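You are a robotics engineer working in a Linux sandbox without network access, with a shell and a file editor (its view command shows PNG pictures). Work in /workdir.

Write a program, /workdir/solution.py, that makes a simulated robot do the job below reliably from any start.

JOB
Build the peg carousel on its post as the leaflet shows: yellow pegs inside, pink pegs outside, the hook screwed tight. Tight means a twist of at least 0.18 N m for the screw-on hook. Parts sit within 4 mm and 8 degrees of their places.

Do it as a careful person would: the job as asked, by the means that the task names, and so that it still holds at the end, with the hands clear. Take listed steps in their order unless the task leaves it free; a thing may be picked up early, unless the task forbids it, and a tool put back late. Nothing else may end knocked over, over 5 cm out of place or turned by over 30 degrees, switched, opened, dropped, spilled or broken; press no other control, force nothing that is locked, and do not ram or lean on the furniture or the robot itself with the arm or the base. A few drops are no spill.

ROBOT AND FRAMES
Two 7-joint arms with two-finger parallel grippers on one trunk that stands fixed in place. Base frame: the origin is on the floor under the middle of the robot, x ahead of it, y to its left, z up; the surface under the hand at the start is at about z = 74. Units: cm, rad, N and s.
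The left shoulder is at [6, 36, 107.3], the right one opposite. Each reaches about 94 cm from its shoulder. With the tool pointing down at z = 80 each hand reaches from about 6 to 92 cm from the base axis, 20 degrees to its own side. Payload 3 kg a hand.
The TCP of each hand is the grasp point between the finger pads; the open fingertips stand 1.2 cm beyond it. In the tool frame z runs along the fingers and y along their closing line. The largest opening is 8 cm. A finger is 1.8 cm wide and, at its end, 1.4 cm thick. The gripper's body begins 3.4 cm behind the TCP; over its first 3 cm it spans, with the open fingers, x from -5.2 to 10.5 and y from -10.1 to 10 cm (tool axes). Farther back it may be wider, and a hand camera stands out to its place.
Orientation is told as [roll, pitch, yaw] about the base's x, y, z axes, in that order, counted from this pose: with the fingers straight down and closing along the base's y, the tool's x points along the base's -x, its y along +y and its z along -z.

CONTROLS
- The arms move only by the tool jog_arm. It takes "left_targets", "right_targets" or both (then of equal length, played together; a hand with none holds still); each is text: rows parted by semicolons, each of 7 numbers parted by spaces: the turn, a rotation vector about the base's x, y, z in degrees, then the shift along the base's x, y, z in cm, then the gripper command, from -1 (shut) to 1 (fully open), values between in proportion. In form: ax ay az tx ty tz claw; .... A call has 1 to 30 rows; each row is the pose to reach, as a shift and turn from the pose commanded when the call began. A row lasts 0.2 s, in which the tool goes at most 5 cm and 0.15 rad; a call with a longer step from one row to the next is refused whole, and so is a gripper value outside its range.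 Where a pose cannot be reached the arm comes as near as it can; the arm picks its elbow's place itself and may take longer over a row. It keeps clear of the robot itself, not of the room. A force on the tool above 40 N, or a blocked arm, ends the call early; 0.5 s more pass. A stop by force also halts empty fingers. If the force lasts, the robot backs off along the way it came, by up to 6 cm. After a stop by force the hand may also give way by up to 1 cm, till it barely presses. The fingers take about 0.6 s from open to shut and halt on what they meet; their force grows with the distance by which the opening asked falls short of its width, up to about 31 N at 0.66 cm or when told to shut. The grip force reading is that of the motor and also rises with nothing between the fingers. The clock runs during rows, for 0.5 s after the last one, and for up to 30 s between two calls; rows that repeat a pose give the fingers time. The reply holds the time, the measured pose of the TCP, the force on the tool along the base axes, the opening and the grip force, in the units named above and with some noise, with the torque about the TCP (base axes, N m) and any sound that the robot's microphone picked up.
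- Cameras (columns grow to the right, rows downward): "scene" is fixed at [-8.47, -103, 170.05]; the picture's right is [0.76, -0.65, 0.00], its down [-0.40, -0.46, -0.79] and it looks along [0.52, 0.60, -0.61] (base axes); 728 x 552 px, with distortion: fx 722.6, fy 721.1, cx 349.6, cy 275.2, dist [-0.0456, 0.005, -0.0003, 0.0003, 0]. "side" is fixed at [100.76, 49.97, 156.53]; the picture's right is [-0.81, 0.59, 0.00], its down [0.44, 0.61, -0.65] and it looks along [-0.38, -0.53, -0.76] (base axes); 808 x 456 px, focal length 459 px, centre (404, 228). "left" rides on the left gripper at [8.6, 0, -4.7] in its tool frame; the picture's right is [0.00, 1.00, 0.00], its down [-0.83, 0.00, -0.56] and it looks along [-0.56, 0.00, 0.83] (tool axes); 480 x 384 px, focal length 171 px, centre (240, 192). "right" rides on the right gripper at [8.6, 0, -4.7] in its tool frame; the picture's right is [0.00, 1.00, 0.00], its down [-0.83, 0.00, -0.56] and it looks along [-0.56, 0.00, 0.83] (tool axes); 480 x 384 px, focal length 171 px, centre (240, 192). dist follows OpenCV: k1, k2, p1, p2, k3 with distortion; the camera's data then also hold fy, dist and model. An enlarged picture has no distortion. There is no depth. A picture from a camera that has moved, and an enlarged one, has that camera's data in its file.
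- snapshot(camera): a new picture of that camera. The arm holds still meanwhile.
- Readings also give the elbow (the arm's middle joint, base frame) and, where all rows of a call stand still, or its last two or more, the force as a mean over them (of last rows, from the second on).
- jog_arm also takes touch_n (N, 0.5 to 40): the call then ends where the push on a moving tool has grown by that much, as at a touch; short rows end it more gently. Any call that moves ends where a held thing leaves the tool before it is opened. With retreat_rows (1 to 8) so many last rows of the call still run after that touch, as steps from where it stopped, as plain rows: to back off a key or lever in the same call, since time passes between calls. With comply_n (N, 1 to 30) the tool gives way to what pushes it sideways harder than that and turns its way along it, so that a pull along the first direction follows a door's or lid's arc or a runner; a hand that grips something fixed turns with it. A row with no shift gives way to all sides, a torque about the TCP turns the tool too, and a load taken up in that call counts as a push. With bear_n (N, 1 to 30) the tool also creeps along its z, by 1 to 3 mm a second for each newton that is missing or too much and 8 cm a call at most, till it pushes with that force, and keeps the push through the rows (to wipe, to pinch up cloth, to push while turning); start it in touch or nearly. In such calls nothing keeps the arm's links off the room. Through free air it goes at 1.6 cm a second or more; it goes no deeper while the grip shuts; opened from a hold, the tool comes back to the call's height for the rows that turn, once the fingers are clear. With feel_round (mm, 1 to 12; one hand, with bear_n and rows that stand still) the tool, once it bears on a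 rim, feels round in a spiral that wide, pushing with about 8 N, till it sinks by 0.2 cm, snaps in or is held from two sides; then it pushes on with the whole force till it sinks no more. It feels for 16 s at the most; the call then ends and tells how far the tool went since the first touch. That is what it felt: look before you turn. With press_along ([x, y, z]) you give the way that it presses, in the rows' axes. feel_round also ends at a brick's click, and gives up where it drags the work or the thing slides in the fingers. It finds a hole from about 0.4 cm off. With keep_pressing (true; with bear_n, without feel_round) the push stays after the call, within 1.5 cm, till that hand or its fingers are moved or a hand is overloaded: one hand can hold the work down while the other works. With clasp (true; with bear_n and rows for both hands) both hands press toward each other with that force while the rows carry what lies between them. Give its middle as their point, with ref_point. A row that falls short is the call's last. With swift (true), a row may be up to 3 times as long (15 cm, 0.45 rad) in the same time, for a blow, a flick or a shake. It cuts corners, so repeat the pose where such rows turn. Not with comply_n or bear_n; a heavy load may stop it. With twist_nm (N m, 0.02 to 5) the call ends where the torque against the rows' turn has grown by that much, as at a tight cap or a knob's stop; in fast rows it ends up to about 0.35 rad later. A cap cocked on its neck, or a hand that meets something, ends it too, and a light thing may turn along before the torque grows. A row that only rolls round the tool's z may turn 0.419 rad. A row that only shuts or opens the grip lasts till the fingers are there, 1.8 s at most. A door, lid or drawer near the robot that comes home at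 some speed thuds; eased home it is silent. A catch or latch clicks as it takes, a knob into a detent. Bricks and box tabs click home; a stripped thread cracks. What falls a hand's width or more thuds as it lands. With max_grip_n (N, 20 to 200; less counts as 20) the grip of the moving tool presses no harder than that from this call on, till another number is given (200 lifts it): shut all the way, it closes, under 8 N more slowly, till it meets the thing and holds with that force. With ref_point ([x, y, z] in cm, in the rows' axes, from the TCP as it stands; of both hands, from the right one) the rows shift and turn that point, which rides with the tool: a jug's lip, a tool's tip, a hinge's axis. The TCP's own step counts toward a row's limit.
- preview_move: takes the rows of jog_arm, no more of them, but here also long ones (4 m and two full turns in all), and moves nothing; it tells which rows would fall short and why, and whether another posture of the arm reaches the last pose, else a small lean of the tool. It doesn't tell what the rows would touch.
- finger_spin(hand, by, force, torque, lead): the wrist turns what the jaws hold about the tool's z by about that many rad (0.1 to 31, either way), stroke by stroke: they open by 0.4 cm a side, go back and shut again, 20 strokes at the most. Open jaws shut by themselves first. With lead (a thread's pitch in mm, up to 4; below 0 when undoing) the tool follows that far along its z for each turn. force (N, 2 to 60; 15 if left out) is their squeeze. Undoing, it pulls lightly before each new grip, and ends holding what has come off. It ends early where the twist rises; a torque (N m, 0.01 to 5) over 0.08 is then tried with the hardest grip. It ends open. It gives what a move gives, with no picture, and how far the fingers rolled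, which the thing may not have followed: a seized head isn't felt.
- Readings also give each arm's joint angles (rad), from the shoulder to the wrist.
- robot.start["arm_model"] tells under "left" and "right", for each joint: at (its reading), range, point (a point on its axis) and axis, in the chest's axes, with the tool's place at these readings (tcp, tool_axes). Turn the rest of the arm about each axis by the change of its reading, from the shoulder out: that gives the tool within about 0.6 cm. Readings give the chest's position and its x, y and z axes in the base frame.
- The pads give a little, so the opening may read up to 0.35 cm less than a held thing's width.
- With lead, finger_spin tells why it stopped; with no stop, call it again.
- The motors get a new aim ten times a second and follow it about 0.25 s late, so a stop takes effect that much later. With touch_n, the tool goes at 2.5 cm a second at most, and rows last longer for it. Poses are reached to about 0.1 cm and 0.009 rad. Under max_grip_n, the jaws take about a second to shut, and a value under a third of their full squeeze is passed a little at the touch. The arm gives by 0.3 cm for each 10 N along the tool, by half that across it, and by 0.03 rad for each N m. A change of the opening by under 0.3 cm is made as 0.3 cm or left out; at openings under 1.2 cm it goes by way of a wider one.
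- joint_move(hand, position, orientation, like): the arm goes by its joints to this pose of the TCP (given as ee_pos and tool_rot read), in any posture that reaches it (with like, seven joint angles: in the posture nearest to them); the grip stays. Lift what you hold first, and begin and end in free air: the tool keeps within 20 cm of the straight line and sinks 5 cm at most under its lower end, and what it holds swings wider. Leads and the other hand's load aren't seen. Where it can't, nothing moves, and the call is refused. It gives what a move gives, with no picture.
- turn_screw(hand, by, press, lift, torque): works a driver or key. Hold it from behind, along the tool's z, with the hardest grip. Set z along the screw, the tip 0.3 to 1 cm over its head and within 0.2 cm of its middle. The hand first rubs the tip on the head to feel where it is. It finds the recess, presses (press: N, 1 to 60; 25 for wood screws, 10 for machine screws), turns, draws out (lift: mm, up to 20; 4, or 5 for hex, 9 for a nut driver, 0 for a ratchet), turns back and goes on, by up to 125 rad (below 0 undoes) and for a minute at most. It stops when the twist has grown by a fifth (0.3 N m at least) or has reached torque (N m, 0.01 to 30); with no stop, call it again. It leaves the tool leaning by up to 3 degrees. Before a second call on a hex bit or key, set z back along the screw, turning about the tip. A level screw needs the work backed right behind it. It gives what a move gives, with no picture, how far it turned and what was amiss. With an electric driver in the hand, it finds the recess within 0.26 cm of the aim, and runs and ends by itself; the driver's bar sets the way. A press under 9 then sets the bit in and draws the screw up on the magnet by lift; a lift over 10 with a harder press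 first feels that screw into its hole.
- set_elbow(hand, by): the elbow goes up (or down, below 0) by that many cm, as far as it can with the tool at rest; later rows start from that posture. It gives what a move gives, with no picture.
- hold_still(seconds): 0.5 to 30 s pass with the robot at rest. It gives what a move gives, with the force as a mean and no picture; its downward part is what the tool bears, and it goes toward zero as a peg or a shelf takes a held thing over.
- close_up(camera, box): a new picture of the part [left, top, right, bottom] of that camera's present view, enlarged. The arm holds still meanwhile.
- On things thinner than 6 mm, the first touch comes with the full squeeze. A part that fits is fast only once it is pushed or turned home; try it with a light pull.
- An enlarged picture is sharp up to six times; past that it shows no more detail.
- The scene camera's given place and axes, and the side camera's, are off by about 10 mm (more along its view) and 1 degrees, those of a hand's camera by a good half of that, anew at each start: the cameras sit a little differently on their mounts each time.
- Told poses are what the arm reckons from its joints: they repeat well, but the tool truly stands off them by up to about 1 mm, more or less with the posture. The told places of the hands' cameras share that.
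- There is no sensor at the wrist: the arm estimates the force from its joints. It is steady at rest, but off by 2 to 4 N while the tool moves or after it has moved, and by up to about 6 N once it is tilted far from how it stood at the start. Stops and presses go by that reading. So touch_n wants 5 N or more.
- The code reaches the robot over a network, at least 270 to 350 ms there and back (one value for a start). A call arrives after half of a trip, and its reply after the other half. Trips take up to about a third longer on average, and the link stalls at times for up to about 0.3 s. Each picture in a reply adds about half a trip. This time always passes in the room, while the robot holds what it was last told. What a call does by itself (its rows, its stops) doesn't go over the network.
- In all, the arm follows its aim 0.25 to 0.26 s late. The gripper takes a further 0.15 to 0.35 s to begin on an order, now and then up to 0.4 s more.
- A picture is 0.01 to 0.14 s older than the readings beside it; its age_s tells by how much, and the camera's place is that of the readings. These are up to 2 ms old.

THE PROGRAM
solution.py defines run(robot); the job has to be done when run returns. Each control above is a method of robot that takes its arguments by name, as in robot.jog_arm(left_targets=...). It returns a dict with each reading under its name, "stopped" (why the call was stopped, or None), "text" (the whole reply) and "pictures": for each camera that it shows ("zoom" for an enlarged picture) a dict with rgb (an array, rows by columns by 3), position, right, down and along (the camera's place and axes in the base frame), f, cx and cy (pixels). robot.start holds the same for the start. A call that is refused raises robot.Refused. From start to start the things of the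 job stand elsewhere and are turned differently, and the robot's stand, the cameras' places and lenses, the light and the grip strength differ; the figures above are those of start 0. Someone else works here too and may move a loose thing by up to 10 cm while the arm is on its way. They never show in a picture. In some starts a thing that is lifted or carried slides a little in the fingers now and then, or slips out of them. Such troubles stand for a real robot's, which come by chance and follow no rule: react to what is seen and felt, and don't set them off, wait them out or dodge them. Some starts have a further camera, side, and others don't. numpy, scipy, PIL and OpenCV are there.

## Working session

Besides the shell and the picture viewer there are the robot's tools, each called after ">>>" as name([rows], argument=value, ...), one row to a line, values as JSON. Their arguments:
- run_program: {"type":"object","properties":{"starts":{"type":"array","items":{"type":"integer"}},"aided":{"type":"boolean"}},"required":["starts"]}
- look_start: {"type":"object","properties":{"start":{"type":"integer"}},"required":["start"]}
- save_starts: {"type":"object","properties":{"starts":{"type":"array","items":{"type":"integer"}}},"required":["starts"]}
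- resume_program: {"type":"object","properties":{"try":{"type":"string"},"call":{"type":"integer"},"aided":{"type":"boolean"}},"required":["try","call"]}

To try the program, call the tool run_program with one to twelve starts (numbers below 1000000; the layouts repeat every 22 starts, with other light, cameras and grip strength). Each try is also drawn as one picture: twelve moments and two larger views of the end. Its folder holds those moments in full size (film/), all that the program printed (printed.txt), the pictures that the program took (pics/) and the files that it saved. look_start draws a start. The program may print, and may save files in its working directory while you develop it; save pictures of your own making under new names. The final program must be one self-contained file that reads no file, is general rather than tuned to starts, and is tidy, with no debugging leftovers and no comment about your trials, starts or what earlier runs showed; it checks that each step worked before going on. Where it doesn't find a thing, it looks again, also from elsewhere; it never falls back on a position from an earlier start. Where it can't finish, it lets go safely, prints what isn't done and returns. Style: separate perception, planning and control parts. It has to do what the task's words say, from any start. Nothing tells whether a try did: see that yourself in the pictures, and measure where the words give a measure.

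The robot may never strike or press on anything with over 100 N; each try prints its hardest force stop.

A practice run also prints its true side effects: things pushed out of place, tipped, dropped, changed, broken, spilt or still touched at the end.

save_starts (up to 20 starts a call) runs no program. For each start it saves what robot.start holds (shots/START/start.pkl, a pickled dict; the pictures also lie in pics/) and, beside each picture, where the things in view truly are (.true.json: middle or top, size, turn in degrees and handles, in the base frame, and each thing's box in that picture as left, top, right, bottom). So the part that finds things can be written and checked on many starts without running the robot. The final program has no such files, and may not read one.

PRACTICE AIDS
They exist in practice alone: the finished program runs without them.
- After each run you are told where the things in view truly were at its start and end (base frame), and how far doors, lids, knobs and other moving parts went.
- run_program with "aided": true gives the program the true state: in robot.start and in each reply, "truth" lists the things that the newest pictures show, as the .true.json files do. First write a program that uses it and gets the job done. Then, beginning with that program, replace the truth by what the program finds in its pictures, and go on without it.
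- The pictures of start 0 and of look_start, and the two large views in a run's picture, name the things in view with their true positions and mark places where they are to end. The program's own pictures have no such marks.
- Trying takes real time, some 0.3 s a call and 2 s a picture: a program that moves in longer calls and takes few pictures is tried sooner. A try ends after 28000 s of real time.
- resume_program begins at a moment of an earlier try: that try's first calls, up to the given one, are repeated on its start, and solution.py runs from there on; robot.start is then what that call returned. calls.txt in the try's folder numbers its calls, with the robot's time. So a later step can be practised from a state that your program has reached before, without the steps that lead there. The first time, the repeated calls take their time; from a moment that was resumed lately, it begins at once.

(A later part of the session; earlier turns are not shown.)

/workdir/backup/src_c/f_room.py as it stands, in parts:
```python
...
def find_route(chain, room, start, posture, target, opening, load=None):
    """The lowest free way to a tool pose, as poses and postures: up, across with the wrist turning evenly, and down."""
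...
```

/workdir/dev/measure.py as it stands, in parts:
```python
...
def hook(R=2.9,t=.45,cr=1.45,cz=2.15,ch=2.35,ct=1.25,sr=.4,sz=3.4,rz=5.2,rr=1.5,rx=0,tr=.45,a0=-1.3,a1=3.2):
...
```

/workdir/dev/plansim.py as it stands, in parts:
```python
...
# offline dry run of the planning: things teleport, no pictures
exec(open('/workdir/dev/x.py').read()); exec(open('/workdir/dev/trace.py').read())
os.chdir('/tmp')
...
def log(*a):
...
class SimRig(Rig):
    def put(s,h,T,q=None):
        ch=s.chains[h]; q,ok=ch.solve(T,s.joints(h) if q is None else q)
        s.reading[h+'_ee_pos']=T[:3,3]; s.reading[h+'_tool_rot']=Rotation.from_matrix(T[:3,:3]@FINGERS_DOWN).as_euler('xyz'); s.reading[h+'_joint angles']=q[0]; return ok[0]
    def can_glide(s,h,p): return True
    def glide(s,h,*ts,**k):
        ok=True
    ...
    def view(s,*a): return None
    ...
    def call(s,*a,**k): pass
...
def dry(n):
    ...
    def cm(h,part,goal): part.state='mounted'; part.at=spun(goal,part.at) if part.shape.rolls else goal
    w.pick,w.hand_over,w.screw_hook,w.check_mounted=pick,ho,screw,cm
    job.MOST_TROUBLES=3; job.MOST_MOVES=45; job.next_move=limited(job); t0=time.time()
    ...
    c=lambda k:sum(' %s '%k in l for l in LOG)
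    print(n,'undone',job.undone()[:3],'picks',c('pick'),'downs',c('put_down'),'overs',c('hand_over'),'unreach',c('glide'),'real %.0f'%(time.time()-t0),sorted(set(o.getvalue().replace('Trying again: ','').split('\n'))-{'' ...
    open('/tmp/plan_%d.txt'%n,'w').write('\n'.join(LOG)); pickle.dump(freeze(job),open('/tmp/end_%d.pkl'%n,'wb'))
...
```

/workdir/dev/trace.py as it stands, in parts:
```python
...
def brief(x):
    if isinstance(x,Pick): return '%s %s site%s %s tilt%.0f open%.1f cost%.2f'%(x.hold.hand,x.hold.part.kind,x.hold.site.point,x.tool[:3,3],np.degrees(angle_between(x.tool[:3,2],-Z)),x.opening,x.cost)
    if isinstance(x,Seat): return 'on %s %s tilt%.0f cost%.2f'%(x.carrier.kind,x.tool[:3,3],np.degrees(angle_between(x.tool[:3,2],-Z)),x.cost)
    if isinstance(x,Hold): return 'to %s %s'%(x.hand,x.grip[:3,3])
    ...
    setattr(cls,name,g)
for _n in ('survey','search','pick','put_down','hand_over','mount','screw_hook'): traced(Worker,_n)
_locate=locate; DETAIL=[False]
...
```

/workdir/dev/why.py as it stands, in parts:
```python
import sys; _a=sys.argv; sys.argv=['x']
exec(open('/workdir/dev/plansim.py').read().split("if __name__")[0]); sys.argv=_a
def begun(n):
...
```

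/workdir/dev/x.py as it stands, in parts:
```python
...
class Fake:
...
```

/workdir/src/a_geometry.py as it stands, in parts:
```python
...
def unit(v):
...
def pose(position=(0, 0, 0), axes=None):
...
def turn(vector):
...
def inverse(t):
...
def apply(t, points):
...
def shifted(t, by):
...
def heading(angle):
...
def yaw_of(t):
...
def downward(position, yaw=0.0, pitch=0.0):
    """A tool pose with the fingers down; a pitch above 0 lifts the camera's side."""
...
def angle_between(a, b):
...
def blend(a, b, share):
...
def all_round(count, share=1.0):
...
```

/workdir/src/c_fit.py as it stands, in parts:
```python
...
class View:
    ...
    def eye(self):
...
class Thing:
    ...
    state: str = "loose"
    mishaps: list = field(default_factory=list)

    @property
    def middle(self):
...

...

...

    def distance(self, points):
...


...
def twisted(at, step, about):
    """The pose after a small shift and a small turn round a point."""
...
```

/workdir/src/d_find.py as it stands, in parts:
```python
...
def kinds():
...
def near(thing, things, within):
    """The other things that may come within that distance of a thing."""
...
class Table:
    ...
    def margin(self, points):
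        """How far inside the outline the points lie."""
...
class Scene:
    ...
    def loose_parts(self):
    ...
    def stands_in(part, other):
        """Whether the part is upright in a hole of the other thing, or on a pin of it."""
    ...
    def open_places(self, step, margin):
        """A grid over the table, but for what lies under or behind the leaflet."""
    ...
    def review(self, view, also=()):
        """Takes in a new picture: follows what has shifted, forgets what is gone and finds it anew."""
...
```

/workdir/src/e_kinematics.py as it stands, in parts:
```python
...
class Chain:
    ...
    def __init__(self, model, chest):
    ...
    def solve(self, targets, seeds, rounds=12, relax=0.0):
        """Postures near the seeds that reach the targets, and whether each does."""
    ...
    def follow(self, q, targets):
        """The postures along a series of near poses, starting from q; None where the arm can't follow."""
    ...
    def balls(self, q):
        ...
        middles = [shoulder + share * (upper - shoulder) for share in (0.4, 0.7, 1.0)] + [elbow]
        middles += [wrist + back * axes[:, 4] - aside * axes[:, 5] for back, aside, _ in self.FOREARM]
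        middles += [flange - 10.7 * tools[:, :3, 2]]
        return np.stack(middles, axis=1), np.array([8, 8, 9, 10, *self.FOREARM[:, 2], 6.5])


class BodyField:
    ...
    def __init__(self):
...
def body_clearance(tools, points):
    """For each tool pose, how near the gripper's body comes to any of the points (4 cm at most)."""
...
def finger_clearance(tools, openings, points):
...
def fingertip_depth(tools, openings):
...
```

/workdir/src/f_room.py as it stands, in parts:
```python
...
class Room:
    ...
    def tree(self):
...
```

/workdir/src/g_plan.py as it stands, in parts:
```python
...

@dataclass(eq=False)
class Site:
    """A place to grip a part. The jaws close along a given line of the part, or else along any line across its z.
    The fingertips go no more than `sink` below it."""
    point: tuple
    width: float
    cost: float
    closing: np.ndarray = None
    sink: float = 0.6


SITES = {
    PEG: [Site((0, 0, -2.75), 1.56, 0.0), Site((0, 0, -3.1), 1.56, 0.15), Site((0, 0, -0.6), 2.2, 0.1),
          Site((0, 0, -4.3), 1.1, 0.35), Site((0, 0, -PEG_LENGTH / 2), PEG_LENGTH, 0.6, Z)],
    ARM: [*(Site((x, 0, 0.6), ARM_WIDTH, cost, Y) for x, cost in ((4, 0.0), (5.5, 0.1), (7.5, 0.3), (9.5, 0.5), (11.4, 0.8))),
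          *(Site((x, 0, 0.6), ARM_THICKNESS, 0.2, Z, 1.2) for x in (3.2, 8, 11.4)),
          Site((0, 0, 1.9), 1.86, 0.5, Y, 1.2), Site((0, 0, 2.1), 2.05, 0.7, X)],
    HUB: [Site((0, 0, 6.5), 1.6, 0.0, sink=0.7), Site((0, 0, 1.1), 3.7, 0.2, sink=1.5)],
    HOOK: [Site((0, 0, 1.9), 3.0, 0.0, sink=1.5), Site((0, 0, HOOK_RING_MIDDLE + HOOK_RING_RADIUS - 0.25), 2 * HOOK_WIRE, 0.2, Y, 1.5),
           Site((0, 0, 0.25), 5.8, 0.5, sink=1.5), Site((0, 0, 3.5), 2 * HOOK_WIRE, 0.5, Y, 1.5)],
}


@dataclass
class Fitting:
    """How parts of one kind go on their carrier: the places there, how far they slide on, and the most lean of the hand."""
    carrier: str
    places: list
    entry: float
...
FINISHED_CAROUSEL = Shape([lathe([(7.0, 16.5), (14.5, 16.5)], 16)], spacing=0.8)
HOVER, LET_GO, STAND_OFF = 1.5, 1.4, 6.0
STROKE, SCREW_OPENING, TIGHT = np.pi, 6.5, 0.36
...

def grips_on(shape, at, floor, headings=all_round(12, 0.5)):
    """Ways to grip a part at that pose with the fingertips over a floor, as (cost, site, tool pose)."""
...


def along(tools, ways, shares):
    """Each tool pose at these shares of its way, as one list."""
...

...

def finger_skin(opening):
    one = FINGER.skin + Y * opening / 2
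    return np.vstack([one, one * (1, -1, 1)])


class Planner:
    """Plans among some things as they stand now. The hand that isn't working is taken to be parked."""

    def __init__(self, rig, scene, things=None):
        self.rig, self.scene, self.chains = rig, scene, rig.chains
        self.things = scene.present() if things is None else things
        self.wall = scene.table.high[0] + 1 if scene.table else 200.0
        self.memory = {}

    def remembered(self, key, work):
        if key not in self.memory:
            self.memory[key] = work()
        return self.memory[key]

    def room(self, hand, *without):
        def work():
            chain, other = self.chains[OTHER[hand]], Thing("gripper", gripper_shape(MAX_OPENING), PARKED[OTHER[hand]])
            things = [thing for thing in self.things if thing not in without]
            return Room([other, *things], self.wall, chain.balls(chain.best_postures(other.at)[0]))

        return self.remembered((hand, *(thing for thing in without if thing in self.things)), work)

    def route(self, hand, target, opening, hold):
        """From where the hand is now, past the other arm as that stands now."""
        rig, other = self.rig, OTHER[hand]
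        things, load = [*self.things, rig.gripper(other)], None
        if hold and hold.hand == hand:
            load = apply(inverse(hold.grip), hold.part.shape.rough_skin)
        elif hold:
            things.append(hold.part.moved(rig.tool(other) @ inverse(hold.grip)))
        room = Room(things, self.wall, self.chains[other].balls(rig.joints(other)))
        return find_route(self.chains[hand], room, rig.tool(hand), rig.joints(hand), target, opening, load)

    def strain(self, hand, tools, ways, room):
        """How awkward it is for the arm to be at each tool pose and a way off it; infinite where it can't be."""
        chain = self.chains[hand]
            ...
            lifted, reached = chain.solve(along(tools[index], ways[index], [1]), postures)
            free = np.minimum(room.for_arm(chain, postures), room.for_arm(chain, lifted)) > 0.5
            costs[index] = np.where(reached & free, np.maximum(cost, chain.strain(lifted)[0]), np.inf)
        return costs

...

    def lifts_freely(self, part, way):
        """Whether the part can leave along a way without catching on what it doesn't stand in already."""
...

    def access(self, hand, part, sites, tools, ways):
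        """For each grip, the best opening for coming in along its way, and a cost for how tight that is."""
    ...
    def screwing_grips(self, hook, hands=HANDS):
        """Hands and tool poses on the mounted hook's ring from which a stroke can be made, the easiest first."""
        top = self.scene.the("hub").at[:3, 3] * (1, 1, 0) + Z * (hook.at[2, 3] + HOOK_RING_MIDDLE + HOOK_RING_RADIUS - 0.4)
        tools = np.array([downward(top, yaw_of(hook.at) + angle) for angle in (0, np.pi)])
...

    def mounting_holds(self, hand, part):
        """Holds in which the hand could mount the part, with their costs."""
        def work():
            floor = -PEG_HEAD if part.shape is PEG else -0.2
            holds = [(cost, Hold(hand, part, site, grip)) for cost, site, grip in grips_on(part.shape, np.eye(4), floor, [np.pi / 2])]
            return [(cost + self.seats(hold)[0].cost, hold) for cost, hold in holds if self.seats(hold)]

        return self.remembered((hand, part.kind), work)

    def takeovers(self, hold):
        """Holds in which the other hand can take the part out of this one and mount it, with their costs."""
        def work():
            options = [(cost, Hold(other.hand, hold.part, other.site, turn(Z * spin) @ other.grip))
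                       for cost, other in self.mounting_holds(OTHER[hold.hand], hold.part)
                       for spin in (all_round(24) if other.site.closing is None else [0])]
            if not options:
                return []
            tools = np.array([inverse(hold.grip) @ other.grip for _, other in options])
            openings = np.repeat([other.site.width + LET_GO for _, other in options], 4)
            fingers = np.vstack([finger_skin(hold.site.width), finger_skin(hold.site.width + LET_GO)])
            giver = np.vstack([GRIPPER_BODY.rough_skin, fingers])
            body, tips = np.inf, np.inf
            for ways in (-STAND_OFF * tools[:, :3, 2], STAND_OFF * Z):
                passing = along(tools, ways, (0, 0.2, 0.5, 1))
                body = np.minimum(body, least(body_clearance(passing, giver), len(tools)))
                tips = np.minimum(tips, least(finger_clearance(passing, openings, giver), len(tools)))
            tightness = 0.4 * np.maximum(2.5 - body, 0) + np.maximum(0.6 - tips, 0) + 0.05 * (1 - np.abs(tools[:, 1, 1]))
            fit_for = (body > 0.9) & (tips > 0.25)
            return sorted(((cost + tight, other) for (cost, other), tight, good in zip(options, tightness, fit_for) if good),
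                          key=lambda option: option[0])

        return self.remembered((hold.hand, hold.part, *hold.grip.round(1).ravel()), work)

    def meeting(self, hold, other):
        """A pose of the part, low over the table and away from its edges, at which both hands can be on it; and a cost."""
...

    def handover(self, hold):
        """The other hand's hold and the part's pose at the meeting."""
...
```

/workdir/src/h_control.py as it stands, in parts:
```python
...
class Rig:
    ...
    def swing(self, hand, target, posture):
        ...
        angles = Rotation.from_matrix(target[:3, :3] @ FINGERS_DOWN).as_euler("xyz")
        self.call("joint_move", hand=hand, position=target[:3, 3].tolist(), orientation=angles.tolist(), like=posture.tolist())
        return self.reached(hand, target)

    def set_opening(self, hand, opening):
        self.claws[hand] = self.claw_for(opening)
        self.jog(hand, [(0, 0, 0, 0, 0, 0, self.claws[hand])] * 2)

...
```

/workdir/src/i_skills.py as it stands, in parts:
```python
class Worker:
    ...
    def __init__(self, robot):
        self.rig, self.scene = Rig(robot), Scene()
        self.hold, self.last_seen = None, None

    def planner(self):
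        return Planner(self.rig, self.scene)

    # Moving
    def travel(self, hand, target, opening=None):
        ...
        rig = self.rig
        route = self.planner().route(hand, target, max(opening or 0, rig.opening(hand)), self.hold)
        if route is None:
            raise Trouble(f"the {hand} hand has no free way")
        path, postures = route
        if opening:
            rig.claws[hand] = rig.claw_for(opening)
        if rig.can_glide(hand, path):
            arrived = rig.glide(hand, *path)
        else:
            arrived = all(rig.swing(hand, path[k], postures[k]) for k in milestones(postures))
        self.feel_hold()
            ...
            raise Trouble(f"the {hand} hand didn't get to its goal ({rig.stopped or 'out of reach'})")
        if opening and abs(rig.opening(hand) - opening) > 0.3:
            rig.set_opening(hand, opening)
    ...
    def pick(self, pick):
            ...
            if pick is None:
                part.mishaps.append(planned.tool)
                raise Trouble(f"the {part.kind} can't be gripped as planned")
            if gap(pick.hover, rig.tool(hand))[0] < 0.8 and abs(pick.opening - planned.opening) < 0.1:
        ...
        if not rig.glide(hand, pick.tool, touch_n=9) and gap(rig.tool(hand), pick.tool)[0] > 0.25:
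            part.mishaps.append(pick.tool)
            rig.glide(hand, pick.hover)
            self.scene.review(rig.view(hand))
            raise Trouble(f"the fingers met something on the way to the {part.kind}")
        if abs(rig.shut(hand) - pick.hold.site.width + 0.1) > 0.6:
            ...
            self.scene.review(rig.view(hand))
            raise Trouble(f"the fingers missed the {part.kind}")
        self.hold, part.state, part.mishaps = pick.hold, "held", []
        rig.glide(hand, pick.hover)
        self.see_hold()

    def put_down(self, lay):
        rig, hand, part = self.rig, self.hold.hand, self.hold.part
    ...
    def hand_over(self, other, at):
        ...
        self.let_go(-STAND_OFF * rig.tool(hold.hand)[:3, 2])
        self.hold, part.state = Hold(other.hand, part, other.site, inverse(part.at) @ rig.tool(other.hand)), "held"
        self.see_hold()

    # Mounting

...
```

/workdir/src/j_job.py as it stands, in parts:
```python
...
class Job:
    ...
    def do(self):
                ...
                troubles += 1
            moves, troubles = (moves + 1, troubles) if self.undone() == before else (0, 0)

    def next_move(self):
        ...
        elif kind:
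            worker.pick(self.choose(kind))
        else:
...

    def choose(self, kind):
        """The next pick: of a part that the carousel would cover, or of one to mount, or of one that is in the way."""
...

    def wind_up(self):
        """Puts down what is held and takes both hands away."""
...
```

```bash
cd /workdir; python3 - <<'E'
p='src/e_kinematics.py'; s=open(p).read()
s=s.replace("""        middles += [wrist + back * axes[:, 4] - aside * axes[:, 5] for back, aside, _ in self.FOREARM]
""","""        backward = axes[:, 4] * np.sign(axes[0, 4] @ (elbow - wrist)[0])
        middles += [wrist + back * backward - aside * axes[:, 5] for back, aside, _ in self.FOREARM]
""")
open(p,'w').write(s)

p='src/g_plan.py'; s=open(p).read()
def sub(a,b,new):
    global s
    i=s.index(a); j=s.index(b,i); s=s[:i]+new+s[j:]
def rep(a,b):
    global s
    assert s.count(a)==1,(a,s.count(a)); s=s.replace(a,b)

sub('@dataclass(eq=False)\nclass Site','@dataclass\nclass Fitting','''@dataclass(eq=False)
class Site:
    """A place to grip a part. The jaws close along a given line of the part, or else along any line across its z.
    The fingertips go no more than `sink` below it. Where it `aligns`, jaws that come askew turn the part straight."""
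    point: tuple
    width: float
    cost: float
    closing: np.ndarray = None
    sink: float = 0.6
    aligns: bool = False


HOOK_TOP = HOOK_RING_MIDDLE + HOOK_RING_RADIUS
SITES = {
    PEG: [Site((0, 0, -2.75), 1.56, 0.0), Site((0, 0, -3.1), 1.56, 0.15, aligns=True), Site((0, 0, -0.6), 2.2, 0.1),
          Site((0, 0, -4.3), 1.1, 0.35, aligns=True), Site((0, 0, -PEG_LENGTH / 2), PEG_LENGTH, 0.8, Z)],
    ARM: [*(Site((x, 0, 0.6), ARM_WIDTH, cost, Y, aligns=x < 9)
            for x, cost in ((4, 0.0), (5.5, 0.1), (7.5, 0.3), (9.5, 0.5), (11.4, 0.8))),
          *(Site((x, 0, 0.6), ARM_THICKNESS, 0.2, Z, 1.2) for x in (3.2, 8, 11.4)),
          Site((0, 0, 1.9), 1.86, 0.5, Y, 1.2), Site((0, 0, 2.1), 2.05, 0.7, X)],
    HUB: [Site((0, 0, 6.5), 1.6, 0.0, sink=0.7), Site((0, 0, 1.1), 3.7, 0.2, sink=1.5)],
    HOOK: [Site((0, 0, 1.9), 3.0, 0.0, sink=1.5), Site((0, 0, HOOK_TOP - 0.25), 2 * HOOK_WIRE, 0.2, Y, 1.5),
           Site((0, 0, 0.25), 5.8, 0.5, sink=1.5), Site((0, 0, 3.5), 2 * HOOK_WIRE, 0.5, Y, 1.5)],
}
GRADES = (-1, 0.3, 0.7, 1.3, 9)


''')
rep('''@dataclass
class Hold:''','''@dataclass
class Grip:
    """A tool pose at a part, which takes up `span` between the open jaws, and lies at `rest` once they are shut."""
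    site: Site
    tool: np.ndarray
    rest: np.ndarray
    span: float
    cost: float


@dataclass
class Hold:''')
rep('''@dataclass
class Seat:''','''@dataclass
class Push:
    """A shove that the shut fingers give a part: from a tool pose by `stroke`; the hand comes and goes along `way`."""
    hand: str
    part: Thing
    tool: np.ndarray
    stroke: np.ndarray
    way: np.ndarray
    cost: float


@dataclass
class Seat:''')
sub('def grips_on','def along','''def grips_on(shape, at, floor, headings=all_round(12, 0.5), sites=None):
    """Ways to grip a part at that pose with the fingertips over a floor, the plainest first."""
    grips = []
    for site in sites or SITES[shape]:
        point = apply(at, site.point)
        lowest_tip = max(floor + 0.15, point[2] - site.sink)
        for (line, cost), side in itertools.product(closing_lines(site, at, headings), (1, -1)):
            y = side * line
            for pitch in np.radians(range(-60, 61, 15)):
                z = rot(y * pitch) @ unit(y * y[2] - Z)
                tool = pose(point, np.column_stack([np.cross(y, z), y, z]))
                rise = max(0, lowest_tip + fingertip_depth(tool[None], site.width + 1.2)[0] - point[2])
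                if FINGER_REACH * np.cos(pitch) + 0.8 * abs(np.sin(pitch)) - rise > 0.25:
                    grips.append(Grip(site, shifted(tool, Z * rise), at, site.width,
                                      site.cost + cost + 0.3 * abs(pitch) + 0.8 * pitch ** 2))
    if grips:
        tools, widths = np.array([grip.tool for grip in grips]), [grip.span for grip in grips]
        grips = itertools.compress(grips, finger_clearance(tools, widths, apply(at, shape.skin)) > -0.25)
    return sorted(grips, key=lambda grip: grip.cost)


def skewed_grips(part):
    """Grips on a part that lies flat, with the jaws askew to it."""
    grips, skin = [], part.skin()
    flat = skin[:, 2].max() < TABLE + (2.5 if part.shape is PEG else ARM_SOCKET_TOP + 0.3)
    for site, skew in itertools.product(SITES[part.shape], (-0.75, -0.5, -0.25, 0.25, 0.5, 0.75)):
        if flat and site.aligns:
            rest = twisted(part.at, np.r_[0, 0, 0, Z * skew], apply(part.at, site.point))
            for grip in grips_on(part.shape, rest, TABLE, sites=[site]):
                x, y, z = np.abs(apply(inverse(grip.tool), skin)).T
                grip.span, grip.cost = 2 * y[(x < 1.2) & (z < 3.4)].max(), grip.cost + GRADES[3] + abs(skew)
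                grips += [grip] * int(grip.span < MAX_OPENING - 0.8 and abs(grip.tool[2, 1]) < 0.1)
    return grips


''')
sub('def finger_skin','class Planner','''def finger_skin(opening):
    one = FINGER.skin + Y * opening / 2
    return np.vstack([one, one * (1, -1, 1)])


def beside(hold, others):
    """Those of the (cost, hold) options in which a second hand can come to the part and the first hand leave it."""
    if not others:
        return []
    tools = np.array([inverse(hold.grip) @ other.grip for _, other in others])
    openings = np.array([other.site.width + LET_GO for _, other in others])
    giver = np.vstack([GRIPPER_BODY.rough_skin, finger_skin(hold.site.width), finger_skin(hold.site.width + LET_GO)])
    body, tips = np.full((2, len(tools)), np.inf)
    for share, coming in itertools.product((0, 0.2, 0.5, 1), (True, False)):
        good = np.flatnonzero((body > 0.9) & (tips > 0.25))
        if len(good) and (share or coming):
            passing = along(tools[good], STAND_OFF * (-tools[good, :3, 2] if coming else Z), [share])
            body[good] = np.minimum(body[good], body_clearance(passing, giver))
            tips[good] = np.minimum(tips[good], finger_clearance(passing, openings[good], giver))
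    tightness = 0.4 * np.maximum(2.5 - body, 0) + np.maximum(0.6 - tips, 0) + 0.05 * (1 - np.abs(tools[:, 1, 1]))
    good = np.flatnonzero((body > 0.9) & (tips > 0.25))
    return sorted(((others[k][0] + tightness[k], others[k][1]) for k in good), key=lambda option: option[0])


def all_spins(options, count):
    """The (cost, hold) options, those on a round site at so many turns about it."""
    return [(cost, Hold(hold.hand, hold.part, hold.site, turn(Z * spin) @ hold.grip))
            for cost, hold in options for spin in (all_round(count) if hold.site.closing is None else [0])]


def pushing_tools(ahead):
    """Turns of the hand for a push in that direction, round the point just over its fingertips, each with a cost."""
    tools, costs = [], []
    for yaw, pitch, roll in itertools.product(all_round(8), np.radians([0, 5, 10, 20, 35, 55]), (0, -0.25, 0.25)):
        for side in (1, -1) if pitch else (1,):
            tool = downward((0, 0, 0), np.arctan2(ahead[1], ahead[0]) + yaw, side * pitch) @ turn(X * roll) @ pose(-Z * 0.7)
            tool[2, 3] = TABLE + 0.22 + fingertip_depth(tool[None], 0)[0]
            tools.append(tool)
            costs.append(0.6 * pitch + abs(roll) + 0.4 * abs(np.sin(2 * yaw)))
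    return np.array(tools), np.array(costs)


''')
rep('''    def __init__(self, rig, scene, things=None):
        self.rig, self.scene, self.chains = rig, scene, rig.chains
''','''    def __init__(self, rig, scene, mishaps, things=None):
        self.rig, self.scene, self.chains, self.mishaps = rig, scene, rig.chains, mishaps
''')
rep('''    def remembered(self, key, work):''','''    def among(self, things):
        return Planner(self.rig, self.scene, self.mishaps, things)

    def remembered(self, key, work):''')
rep("return find_route(self.chains[hand], room, rig.tool(hand), rig.joints(hand), target, opening, load)","return Router(self.chains[hand], room, opening, load).route(rig.tool(hand), rig.joints(hand), target)")
rep('''room.for_arm(chain, lifted)) > 0.5
            costs[index] = np.where(reached & free, np.maximum(cost, chain.strain(lifted)[0]), np.inf)
''','''room.for_arm(chain, lifted)) > 0.7
            costs[index] = np.where(reached & free, np.maximum(cost, chain.strain(lifted)[0]), np.inf)
        for failed in (tool for which, tool in self.mishaps if which == hand):
            off = failed[:3, 3] - tools[:, :3, 3]
            off -= ways * np.clip((off * ways).sum(1) / (ways ** 2).sum(1), 0, 1)[:, None]
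            costs += 1.2 * (np.linalg.norm(off, axis=1) < 1.5) * (np.abs(tools - failed)[:, :3, :3].max((1, 2)) < 0.2)
''')
sub('    def access(self','    # Mounting','''    def access(self, hand, part, grips, ways):
        """For each grip, the best opening for coming in along its way, and a cost for how tight that is."""
        room, count = self.room(hand, part), len(grips)
        tools, spans = np.array([grip.tool for grip in grips]), np.array([grip.span for grip in grips])
        passing = along(tools, ways, (0, 0.12, 0.3, 0.55, 1))
        body = least(np.minimum(room.for_body(passing), body_clearance(passing, part.skin()) + 0.4), count)
        plays = np.minimum(np.array([[0.9], [0.55], [0.3]]), (MAX_OPENING - spans) / 2)
        fingers = np.array([least(finger_clearance(passing, np.repeat(spans + 2 * play, 5), room.fine), count)
                            for play in plays]).clip(None, plays)
        best = fingers.argmax(0), np.arange(count)
        shut = finger_clearance(tools, [grip.site.width for grip in grips], room.fine)
        free = (body > 0.45) & (fingers[best] > 0.15) & (shut > -0.05)
        tightness = 0.4 * np.maximum(1.5 - body, 0) + 1.2 * np.maximum(0.55 - fingers[best], 0)
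        return spans + 2 * plays[best], np.where(free, tightness, np.inf)

    def can_leave(self, part, grip, way):
        """Whether the part is free to turn straight in the jaws, and then to go along the way."""
        def work():
            swept = np.vstack([apply(blend(part.at, grip.rest, share), part.shape.core) for share in (0.5, 1)])
            others = [other for other in near(part, self.things, 6) if grip.rest is not part.at]
            turns = all(other.distance(swept).min() > 0.15 for other in others)
            return turns and self.lifts_freely(part, grip.rest, way)

        return self.remembered((part, *grip.rest.round(2).ravel(), *way.round()), work)

    def picks(self, part, grips, hands=HANDS):
        """Those of the grips that a hand can take the part by, the best first."""
        options = [(grip.cost, grip, LIFT) for grip in grips]
        options += [(grip.cost + 0.3, grip, -12 * grip.tool[:3, 2]) for grip in grips if grip.tool[2, 2] > -0.9]
        picks = []
        for hand in hands if options else ():
            costs, chosen, ways = (np.array(column) for column in zip(*options))
            tools, room = np.array([grip.tool for grip in chosen]), self.room(hand, part)
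            index = np.flatnonzero(room.for_body(tools) > 0.45)
            costs[index] += self.strain(hand, tools[index], ways[index], room)
            index = [k for k in index if costs[k] < 5 and self.can_leave(part, chosen[k], ways[k])]
            for k, opening, tightness in zip(index, *self.access(hand, part, chosen[index], ways[index])) if index else ():
                hold = Hold(hand, part, chosen[k].site, inverse(chosen[k].rest) @ tools[k])
                picks += [Pick(hold, tools[k], opening, ways[k], costs[k] + tightness)] * int(np.isfinite(tightness))
        return sorted(picks, key=lambda pick: pick.cost)

    def grips(self, part, skewed):
        return self.remembered((part, "grips", skewed), lambda: grips_on(part.shape, part.at, TABLE)
                               + (skewed_grips(part) if skewed else []))

    def graded_picks(self, part, grade):
        """The picks by grips from the plainest (grade 0) to the most awkward (3)."""
        low, high = GRADES[grade:grade + 2]
        return self.remembered((part, "picks", grade), lambda: self.picks(
            part, [grip for grip in self.grips(part, grade == 3) if low < grip.cost <= high]))

    def repick(self, pick):
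        """The like pick once the part has been seen anew."""
        part = pick.hold.part
        skewed = gap(pick.tool @ inverse(pick.hold.grip), part.at)[1] > 0.15
        grips = [grip for grip in self.grips(part, skewed)
                 if grip.site is pick.hold.site and gap(grip.tool, pick.tool)[1] < 0.35]
        picks = self.picks(part, grips, [pick.hold.hand])
        return min(picks, key=lambda like: like.cost + 2 * gap(like.tool, pick.tool)[1], default=None)

    def best_pick(self, parts, onward=lambda hold: 0, grades=range(4)):
        """A good pick of one of the parts, counting in the cost of going on with it."""
        best, least_cost = None, np.inf
        for grade, part in itertools.product(grades, parts):
            if least_cost < 0.9 + 0.6 * grade:
                break
            for pick in self.graded_picks(part, grade)[:12]:
                cost = pick.cost + onward(pick.hold) if pick.cost < least_cost else np.inf
                if cost < least_cost:
                    best, least_cost = pick, cost
        return best

''')
sub('    def lifts_freely','    def access','''    def lifts_freely(self, part, at, way):
        """Whether the part can leave a pose along a way without catching on what it doesn't stand in already."""
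        lifted = part.moved(at)
        for other in near(part, self.things, 2 + np.linalg.norm(way)):
            points = other.skin()
            points = points[np.linalg.norm(points - lifted.middle - way / 2, axis=1)
                            < part.shape.radius + np.linalg.norm(way) / 2]
            if len(points) and not self.scene.stands_in(part, other):
                gaps = [lifted.distance(points - share * way).min() for share in np.linspace(0, 1, 12)]
                if gaps[0] > -0.35 and min(gaps) < min(gaps[0], 0) - 0.25:
                    return False
        return True

''')
rep("HOVER, LET_GO, STAND_OFF = 1.5, 1.4, 6.0","HOVER, LET_GO, STAND_OFF, LIFT = 1.5, 1.4, 6.0, Z * 7")
rep("Z * (hook.at[2, 3] + HOOK_RING_MIDDLE + HOOK_RING_RADIUS - 0.4)","Z * (hook.at[2, 3] + HOOK_TOP - 0.4)")
sub('    def mounting_holds','    def meeting(self','''    def mounting_holds(self, hand, part):
        """Holds in which the hand could mount the part, with their costs."""
        def work():
            grips = grips_on(part.shape, np.eye(4), -PEG_HEAD if part.shape is PEG else -0.2, [np.pi / 2])
            holds = [(grip.cost, Hold(hand, part, grip.site, grip.tool)) for grip in grips]
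            return [(cost + self.seats(hold)[0].cost, hold) for cost, hold in holds if self.seats(hold)]

        return self.remembered((hand, part.kind), work)

    def takeovers(self, hold):
        """Holds in which the other hand can take the part out of this one and mount it, with their costs."""
        return self.remembered((hold.hand, hold.part.kind, "takeovers", *hold.grip.round(1).ravel()),
                               lambda: beside(hold, all_spins(self.mounting_holds(OTHER[hold.hand], hold.part), 24)))

    def side_takeovers(self, hold):
        """Holds in which the other hand can take the part out of this one as if it lay on the table."""
        rest = kinds()[hold.part.kind].usual[0]
        holds = [(grip.cost, Hold(OTHER[hold.hand], hold.part, grip.site, inverse(rest) @ grip.tool))
                 for grip in grips_on(hold.part.shape, rest, TABLE - 2) if grip.cost < 1]
        return beside(hold, all_spins(holds, 12))

    def relays(self, hold):
        """Such holds from which this hand can take the part back and mount it."""
        def work():
            options = self.side_takeovers(hold)[:40] if self.mounting_holds(hold.hand, hold.part) else []
            good = ((cost + self.takeovers(other)[0][0], other) for cost, other in options if self.takeovers(other))
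            return sorted(itertools.islice(good, 4), key=lambda option: option[0])

        return self.remembered((hold.hand, hold.part.kind, "relays", *hold.grip.round(1).ravel()), work)

''')
i=s.index('    def handover(self, hold):')
s=s[:i]+'''    def handover(self, hold, options):
        """For one of the (cost, hold) options: the other hand's hold, and the part's pose at the meeting."""
        for _, other in options[:4]:
            cost, at = self.meeting(hold, other)
            if cost < 6:
                return other, at
        return None

    def cost_to_mount(self, hold, handovers=1):
        """Directly, or else with up to so many handovers."""
        if self.seats(hold):
            return self.seats(hold)[0].cost
        extra = 0.0 if hold.part.shape.rolls else 2.0
        options = (handovers > 0 and self.takeovers(hold)) or (handovers > 1 and self.relays(hold))
        return options[0][0] + extra if options else np.inf

    def pick_to_mount(self, parts):
        """A pick of one of the parts from which it can be mounted, with as few handovers as may be."""
        picks = (self.best_pick(parts, lambda hold: self.cost_to_mount(hold, handovers))
                 for handovers in range(parts[0].shape.rolls, 3))
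        return next(filter(None, picks), None)

    # Moving things aside

    def when_finished(self, things):
        """A planner for these things with the whole carousel standing among them."""
        fixed = [thing for thing in things if thing.state != "mounted"]
        return self.among([*fixed, Thing("carousel", FINISHED_CAROUSEL, self.scene.the("post").at)])

    def easy_picks(self, part):
        return (pick for grade in (0, 1) for pick in self.graded_picks(part, grade) if pick.way[2] == LIFT[2] and pick.cost < 1.6)

    def would_be_trapped(self):
        """The loose parts that the finished carousel would keep the hands from."""
        parts, post = self.scene.loose_parts(), self.scene.the("post")
        later = self.when_finished([thing for thing in self.things if thing not in parts])
        distances = {part: np.linalg.norm((part.skin() - post.middle)[:, :2], axis=1).min()
                     for part in parts if part.shape is not HUB}
        return [part for part in sorted(distances, key=distances.get)
                if distances[part] < 15 or distances[part] < 27 and not any(later.easy_picks(part))]

    def cost_to_lay(self, hold):
        """A small cost for the hand that the part is best not left with."""
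        return 0.5 * (hold.hand != ("left" if hold.part.shape.rolls else "right"))

    def blocker(self, parts):
        """A pick of a loose part that keeps the hands from one of these."""
        for part in parts:
            gaps = {other: other.distance(part.skin()).min() for other in near(part, self.scene.loose_parts(), 10)}
            close = [other for other in sorted(gaps, key=gaps.get) if gaps[other] < (10 if other.middle[2] > TABLE + 2 else 3.5)]
            for count in range(1, len(close) + 1):
                if self.among([thing for thing in self.things if thing not in close[:count]]).best_pick([part]):
                    pick = self.best_pick(close[count - 1::-1])
                    if pick:
                        return pick
                    break
        return None

    def effort(self, hand, places):
        """A cost for how far out or close in these places are for a hand."""
        far = np.linalg.norm((places - self.chains[hand].points[0])[..., :2], axis=-1)
        return np.maximum(far - 64, 0) ** 2 / 200 + np.maximum(34 - far, 0) ** 2 / 50

    def confinement(self, places):
        """A cost for how near these places are to tall things, to the post and to the table's edge."""
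        tall = np.min([thing.distance(places) for thing in self.things if thing.middle[2] > TABLE + 2.2], axis=0)
        off_post = np.linalg.norm((places - self.scene.the("post").middle)[:, :2], axis=1)
        return (0.1 * np.maximum(10 - tall, 0) + 0.05 * np.maximum(27 - off_post, 0)
                + 0.05 * np.maximum(12 - self.scene.table.margin(places), 0))

    def laying(self, hold):
        """The part's pose at rest on the table, over the origin, in which the hand stands most upright."""
        kind = kinds()[hold.part.kind]
        if kind.shape is PEG:
            options = [(kind.usual[0] @ turn(Z * spin), 0) for spin in all_round(24)]
        else:
            options = [(rest, cost) for rests, cost in ((kind.usual, 0), (kind.rare, 0.4)) for rest in rests]
        return min(options, key=lambda option: (option[0] @ hold.grip)[2, 2] + option[1])[0]

    def takers(self, part):
        """For each hand, the share of the free places that a part of this kind can get to once that hand picks it up."""
        counts = {}
        for hand in HANDS:
            mounter = OTHER[hand] if part.shape.rolls else hand
            if self.free_places(part.kind):
                counts[hand] = max((len(self.seats(hold)) for _, hold in self.mounting_holds(mounter, part)), default=0)
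            else:
                counts[hand] = np.linalg.norm(self.chains[mounter].points[0] - self.scene.the("post").middle) ** -3
        return {hand: count / max(*counts.values(), 1e-9) for hand, count in counts.items()}

    def spot(self, hold):
        """A pick in reverse: where to lay the part so that it is out of the way and easy to go on with."""
        hand, part, scene = hold.hand, hold.part, self.scene
        places = scene.open_places(2.5, 4) + Z * (TABLE + 1)
        places = places[self.effort(hand, places) < 1.7]
        later = np.min([self.effort(each, places) + 2 * (1 - share) for each, share in self.takers(part).items()], axis=0)
        costs = 0.5 * self.effort(hand, places) + np.minimum(later, 3) + self.confinement(places)
        costs += 0.008 * np.linalg.norm(places - self.rig.tool(hand)[:3, 3], axis=1)
        costs += sum(np.linalg.norm(places - before, axis=1) < 7 for before in part.lay_at)
        turns = np.array([turn(Z * yaw) for yaw in all_round(12)]) @ self.laying(hold)
        outlines = places[:, None, None] * (1, 1, 0) + np.array([apply(at, part.shape.core[:10]) for at in turns])
        free = self.room(hand).tree.query(outlines, distance_upper_bound=5)[0].min(2)
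        off_post = np.linalg.norm((outlines - scene.the("post").middle)[..., :2], axis=3).min(2)
        costs = costs[:, None] + 0.3 * np.maximum(4 - free, 0)
        costs[(free < 1.6) | (off_post < 17.5) | (scene.table.margin(outlines).min(2) < 2.5)] = np.inf
        fallback = None
        for _ in range(16 if turns[0, 2, :3] @ hold.grip[:3, 2] < -0.4 else 0):
            best = costs.min(1).argmin()
            ats = [shifted(at, places[best] * (1, 1, 0)) for at in turns]
            for lay in self.lays(hold, ats, costs[best] - costs.min())[:3] if np.isfinite(costs.min()) else ():
                fallback = fallback or lay
                if self.can_go_on(part.moved(lay.tool @ inverse(hold.grip))):
                    return lay
            costs[np.linalg.norm(places - places[best], axis=1) < 5] += 0.7
        return fallback

    def lays(self, hold, ats, costs):
        """The ways to lay the part down at these poses, the best first."""
        tools, room = np.array(ats) @ hold.grip, self.room(hold.hand)
        opening = min(hold.site.width + LET_GO, MAX_OPENING)
        tools[:, 2, 3] = np.maximum(tools[:, 2, 3] + 0.05, TABLE + 0.15 + fingertip_depth(tools, opening))
        body = least(room.for_body(along(tools, LIFT, (0, 0.3, 1))), len(tools))
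        fingers = finger_clearance(tools, opening, room.fine)
        costs = costs + self.strain(hold.hand, tools, LIFT, room)
        costs += 0.3 * np.maximum(2.5 - body, 0) + 0.5 * np.maximum(1.5 - fingers, 0)
        return [Pick(hold, tools[k], opening, LIFT, costs[k]) for k in np.argsort(costs)
                if costs[k] < 3.5 and min(body[k], fingers[k]) > 0.6]

    def can_go_on(self, part):
        """Whether a part that lies so can be mounted, or, before its turn, be picked up beside the finished carousel."""
        if self.free_places(part.kind):
            return self.best_pick([part], self.cost_to_mount, (0, 1)) is not None
        later, takers = self.remembered("later", lambda: self.when_finished(self.things)), self.takers(part)
        return any(takers[pick.hold.hand] > 0.5 for pick in later.easy_picks(part))

    # Pushing

    def strokes(self, part):
        """Shifts that would take the part farther into the open, past the fixed things, each with a cost."""
        core = apply(part.at, part.shape.core)
        fixed = [thing for thing in self.things if thing not in self.scene.loose_parts()]
        touching = min(min(thing.distance(core).min() for thing in fixed), 0.3)
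        for angle, length in itertools.product(yaw_of(self.scene.the("rack").at) + all_round(16), (5, 9, 14, 19)):
            stroke = length * heading(angle)
            swept = np.vstack([core + share * stroke for share in np.linspace(0, 1, length)])
            if min(thing.distance(swept).min() for thing in fixed) > touching - 0.15:
                end = (part.middle + stroke)[None]
                shoved = sum(other.distance(swept).min() < 0.5 for other in near(part, self.scene.loose_parts(), length))
                cost = 2 * self.confinement(end)[0] + min(self.effort(hand, end)[0] for hand in HANDS)
                if self.scene.table.margin(end)[0] > 9:
                    yield cost + 0.03 * length + 0.4 * shoved, stroke

    def push(self, part):
        """A way to shove a part that can't be gripped out into the open."""
        low = part.skin()[part.skin()[:, 2] < TABLE + 2.4] - part.middle
        options = []
        for (cost, stroke), offset in itertools.product(self.strokes(part), np.arange(-2.4, 2.5, 0.4)):
            ahead, aside = unit(stroke), np.cross(Z, unit(stroke))
            beside_line = np.abs(low @ aside - offset)
            if (beside_line < 0.5).any():
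                back = (low[beside_line < 1.7] @ ahead).min() - 2.0
                run_up = (low[beside_line < 0.95] @ ahead).min() - 1.0 - back
                start = (part.middle + back * ahead + offset * aside) * (1, 1, 0)
                options.append((cost + 0.5 * abs(offset) + 0.15 * run_up, start, stroke + run_up * ahead))
        best = None
        for cost, start, stroke in sorted(options, key=lambda option: option[0]):
            if best and best.cost < cost + 0.6:
                break
            pushes = [push for hand in HANDS for push in self.pushes(hand, part, start, stroke, cost)]
            best = min([*pushes, *[best] * bool(best)], key=lambda push: push.cost, default=None)
        return best

    def pushes(self, hand, part, start, stroke, cost):
        """The turns in which a hand can set its shut fingers down at a place and take them along a stroke."""
        room = self.room(hand)
        if self.effort(hand, start) > 4.5 or room.tree.query(start + Z * (TABLE + 0.8))[0] < 1.0:
            return []
        fixed = self.room(hand, *self.scene.loose_parts())
        tools, costs = self.remembered(("pushing", *unit(stroke).round(2)), lambda: pushing_tools(stroke))
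        tools = along(tools, start, [1])
        ways = np.where(tools[:, 2, 2:3] < -0.7, LIFT, -12 * tools[:, :3, 2])
        index = np.arange(len(tools))
        for ahead, up in ((0, 0), (1, 0), (0.5, 0), (0.25, 0), (0.75, 0), *itertools.product((0, 1), (0.15, 0.4, 1))):
            if len(index):
                passing = along(tools[index], ahead * stroke + up * ways[index], [1])
                fingers = finger_clearance(passing, 0, (fixed if ahead else room).fine)
                index = index[(room.for_body(passing) > 0.35) & (fingers > 0.2)]
        ends = [self.strain(hand, along(tools[index], stroke, [ahead]), ways[index], room) for ahead in (0, 1)]
        return [Push(hand, part, tools[k], stroke, ways[k], cost + costs[k] + strain)
                for k, strain in zip(index, np.maximum(*ends)) if strain < 3]
'''
open(p,'w').write(s)

p='src/c_fit.py'; s=open(p).read()
rep("    mishaps: list = field(default_factory=list)\n","    lay_at: list = field(default_factory=list)\n")
open(p,'w').write(s)

p='src/i_skills.py'; s=open(p).read()
rep('''        self.hold, self.last_seen = None, None

    def planner(self):
        return Planner(self.rig, self.scene)
''','''        self.hold, self.last_seen, self.mishaps = None, None, []

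    def planner(self):
        return Planner(self.rig, self.scene, self.mishaps)

    def mishap(self, hand, tool, words):
        """A Trouble to raise; later plans shun the tool pose at which it came about."""
        self.mishaps.append((hand, tool))
        return Trouble(words)
''')
sub("        route = self.planner().route(","        if opening and abs(","""        route = self.planner().route(hand, target, max(opening or 0, rig.opening(hand)), self.hold)
        if route is None:
            raise self.mishap(hand, target, f"the {hand} hand has no free way")
        if opening:
            rig.claws[hand] = rig.claw_for(opening)
        arrived = rig.follow(hand, *route)
        self.feel_hold()
        if not arrived:
            raise self.mishap(hand, target, f"the {hand} hand didn't get to its goal ({rig.stopped or 'out of reach'})")
""")
rep('''                part.mishaps.append(planned.tool)
                raise Trouble(f"the {part.kind} can't be gripped as planned")''','''                raise self.mishap(hand, planned.tool, f"the {part.kind} can't be gripped as planned")''')
s=s.replace("            part.mishaps.append(pick.tool)\n","")
rep('raise Trouble(f"the fingers met something on','raise self.mishap(hand, pick.tool, f"the fingers met something on')
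rep('raise Trouble(f"the fingers missed the','raise self.mishap(hand, pick.tool, f"the fingers missed the')
rep('''        self.hold, part.state, part.mishaps = pick.hold, "held", []
''','''        self.hold, part.state = pick.hold, "held"
        part.lay_at.append(part.middle)
''')
rep('''    def put_down(self, lay):''','''    def push(self, push):
        rig, hand, part = self.rig, push.hand, push.part
        self.go_to_work(hand, shifted(push.tool, push.way), MAX_OPENING)
        before = part.at
        self.look_at(hand, part)
        if gap(part.at, before)[0] > 0.3:
            return
        rig.shut(hand)
        rig.glide(hand, shifted(push.tool, unit(push.way) * 3.5))
        if rig.glide(hand, push.tool, touch_n=8):
            rig.glide(hand, shifted(push.tool, push.stroke), step=0.5, touch_n=10)
        moved = rig.tool(hand)[:3, 3] - push.tool[:3, 3]
        rig.glide(hand, shifted(rig.tool(hand), -0.15 * unit(push.stroke) + push.way))
        rig.set_opening(hand, MAX_OPENING)
        self.mishaps.append((hand, push.tool))
        part.at = shifted(part.at, moved * (0.5, 0.5, 0))
        self.forget(part)
        self.scene.review(rig.view(hand))

    def put_down(self, lay):''')
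rep('''inverse(part.at) @ rig.tool(other.hand)), "held"
''','''inverse(part.at) @ rig.tool(other.hand)), "held"
        rig.glide(other.hand, rig.tool(other.hand) @ back)
''')
open(p,'w').write(s)

p='src/h_control.py'; s=open(p).read()
rep('''    def set_opening(self''','''    def follow(self, hand, path, postures):
        """Along a route, by the joints where the arm can't glide along it. Tells whether the tool got to its end."""
        if self.can_glide(hand, path):
            return self.glide(hand, *path)
        return all(self.swing(hand, path[k], postures[k]) for k in milestones(postures))

    def set_opening(self''')
rep('''        self.call("joint_move", hand=hand, position=target[:3, 3].tolist(), orientation=angles.tolist(), like=posture.tolist())
''','''        try:
            self.call("joint_move", hand=hand, position=target[:3, 3].tolist(), orientation=angles.tolist(),
                      like=posture.tolist())
        except Trouble:
            return False
''')
open(p,'w').write(s)

p='src/j_job.py'; s=open(p).read()
rep("            worker.pick(self.choose(kind))","            self.fetch(kind)")
rep("""            moves, troubles = (moves + 1, troubles) if self.undone() == before else (0, 0)
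""","""            moves += 1
            if self.undone() != before:
                moves = troubles = 0
                self.worker.mishaps.clear()
""")
sub("    def choose(self","    def wind_up",'''    def fetch(self, kind):
        """Picks up a part that the carousel would cover, or else one to mount, or makes one of them free to pick up."""
        worker, plan, parts = self.worker, self.worker.planner(), self.scene.of(kind, "loose")
        if not parts:
            self.given_up_on = []
            raise Trouble(f"no {kind} is in sight")
        parts.sort(key=lambda part: np.linalg.norm(part.middle - self.scene.the("post").middle))
        if kind in ("hub", "arm") and self.clear_away(plan, plan.would_be_trapped()):
            return
        pick = plan.pick_to_mount(parts)
        if pick:
            self.aside = False
            worker.pick(pick)
        elif not self.clear_away(plan, parts):
            raise Trouble(f"no {kind} can be gripped")

    def clear_away(self, plan, parts):
        """Makes a move toward getting one of the parts into the open. Tells whether there was any such move."""
        self.aside = True
        pick = plan.best_pick(parts, plan.cost_to_lay) or plan.blocker(parts)
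        push = None if pick else next(filter(None, map(plan.push, parts)), None)
        if pick:
            self.worker.pick(pick)
        elif push:
            self.worker.push(push)
        return bool(pick or push)

    def go_on(self, hold):
        """Mounts the held part, or hands it to the hand that can, or lays it where it is better placed."""
        worker, plan = self.worker, self.worker.planner()
        if not self.aside and not hold.unsure:
            if plan.seats(hold):
                return worker.mount(plan.seats(hold)[0])
            handover = plan.handover(hold, plan.takeovers(hold)) or plan.handover(hold, plan.relays(hold))
            if handover:
                return worker.hand_over(*handover)
        lay = plan.spot(hold)
        if lay:
            return worker.put_down(lay)
        handover = plan.handover(hold, plan.side_takeovers(hold))
        if handover is None:
            raise Trouble(f"there is no room to put the {hold.part.kind} down")
        return worker.hand_over(*handover)

''')
open(p,'w').write(s)

p='dev/trace.py'; s=open(p).read()
rep("'pick','put_down'","'pick','push','put_down'")
rep("    if isinstance(x,Seat)","    if isinstance(x,Push): return '%s %s %s from %s by %s tilt%.0f cost%.2f'%(x.hand,x.part.kind,x.part.middle,x.tool[:3,3],x.stroke,np.degrees(angle_between(x.tool[:3,2],-Z)),x.cost)\n    if isinstance(x,Seat)")
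open(p,'w').write(s)
p='dev/plansim.py'; s=open(p).read()
rep("    def can_glide(s,h,p): return True\n","    def follow(s,h,path,qs):\n        s.put(h,path[-1],qs[-1]); s.reading['t']+=1+.15*len(path)\n        if s.claws[h]>-1: s.reading[h+'_opening']=(s.claws[h]+1)*4\n        return True\n")
rep("q,ok=ch.solve(T,s.joints(h) if q is None else q)","q,ok=ch.solve(T,s.joints(h) if q is None else q,12,.1)")
rep("    w.pick,w.hand_over,","    def push(p): log('#0 push',brief(p)); w.go_to_work(p.hand,shifted(p.tool,p.way),8); w.rig.glide(p.hand,p.tool,shifted(p.tool,p.stroke),shifted(p.tool,p.stroke+p.way)); p.part.at=shifted(p.part.at,p.stroke-unit(p.stroke))\n    w.push=push; w.pick,w.hand_over,")
rep("'overs',c('hand_over')","'overs',c('hand_over'),'pushes',c('push')")
open(p,'w').write(s)
E
python3 -c "
exec(open('/workdir/dev/x.py').read())
r=Rig(Fake(0)); print(r.chains['right'].low,r.chains['right'].high)"
(timeout 560 python3 dev/plansim.py 3 12 1 > /tmp/psA.txt 2>&1 &) ; timeout 560 python3 dev/plansim.py 15 4 19 > /tmp/psB.txt 2>&1; cat /tmp/psA.txt /tmp/psB.txt | cut -c1-260
```

```text
[-2.86 -1.73 -2.86  0.6  -2.86 -0.58 -3.65] [2.86 1.73 2.86 3.04 2.86 3.12 2.08]
3 undone [] picks 31 downs 11 overs 14 pushes 1 unreach 0 real 121 []
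15 undone [] picks 29 downs 9 overs 13 pushes 1 unreach 0 real 115 []
4 undone ['6 x yellow peg to mount', '6 x pink peg to mount', 'the hook to screw tight'] picks 18 downs 10 overs 1 pushes 1 unreach 1 real 33 ['While winding up: the left hand has no free way.', 'the left hand has no free way.']
19 undone [] picks 29 downs 9 overs 13 pushes 1 unreach 0 real 112 []
```

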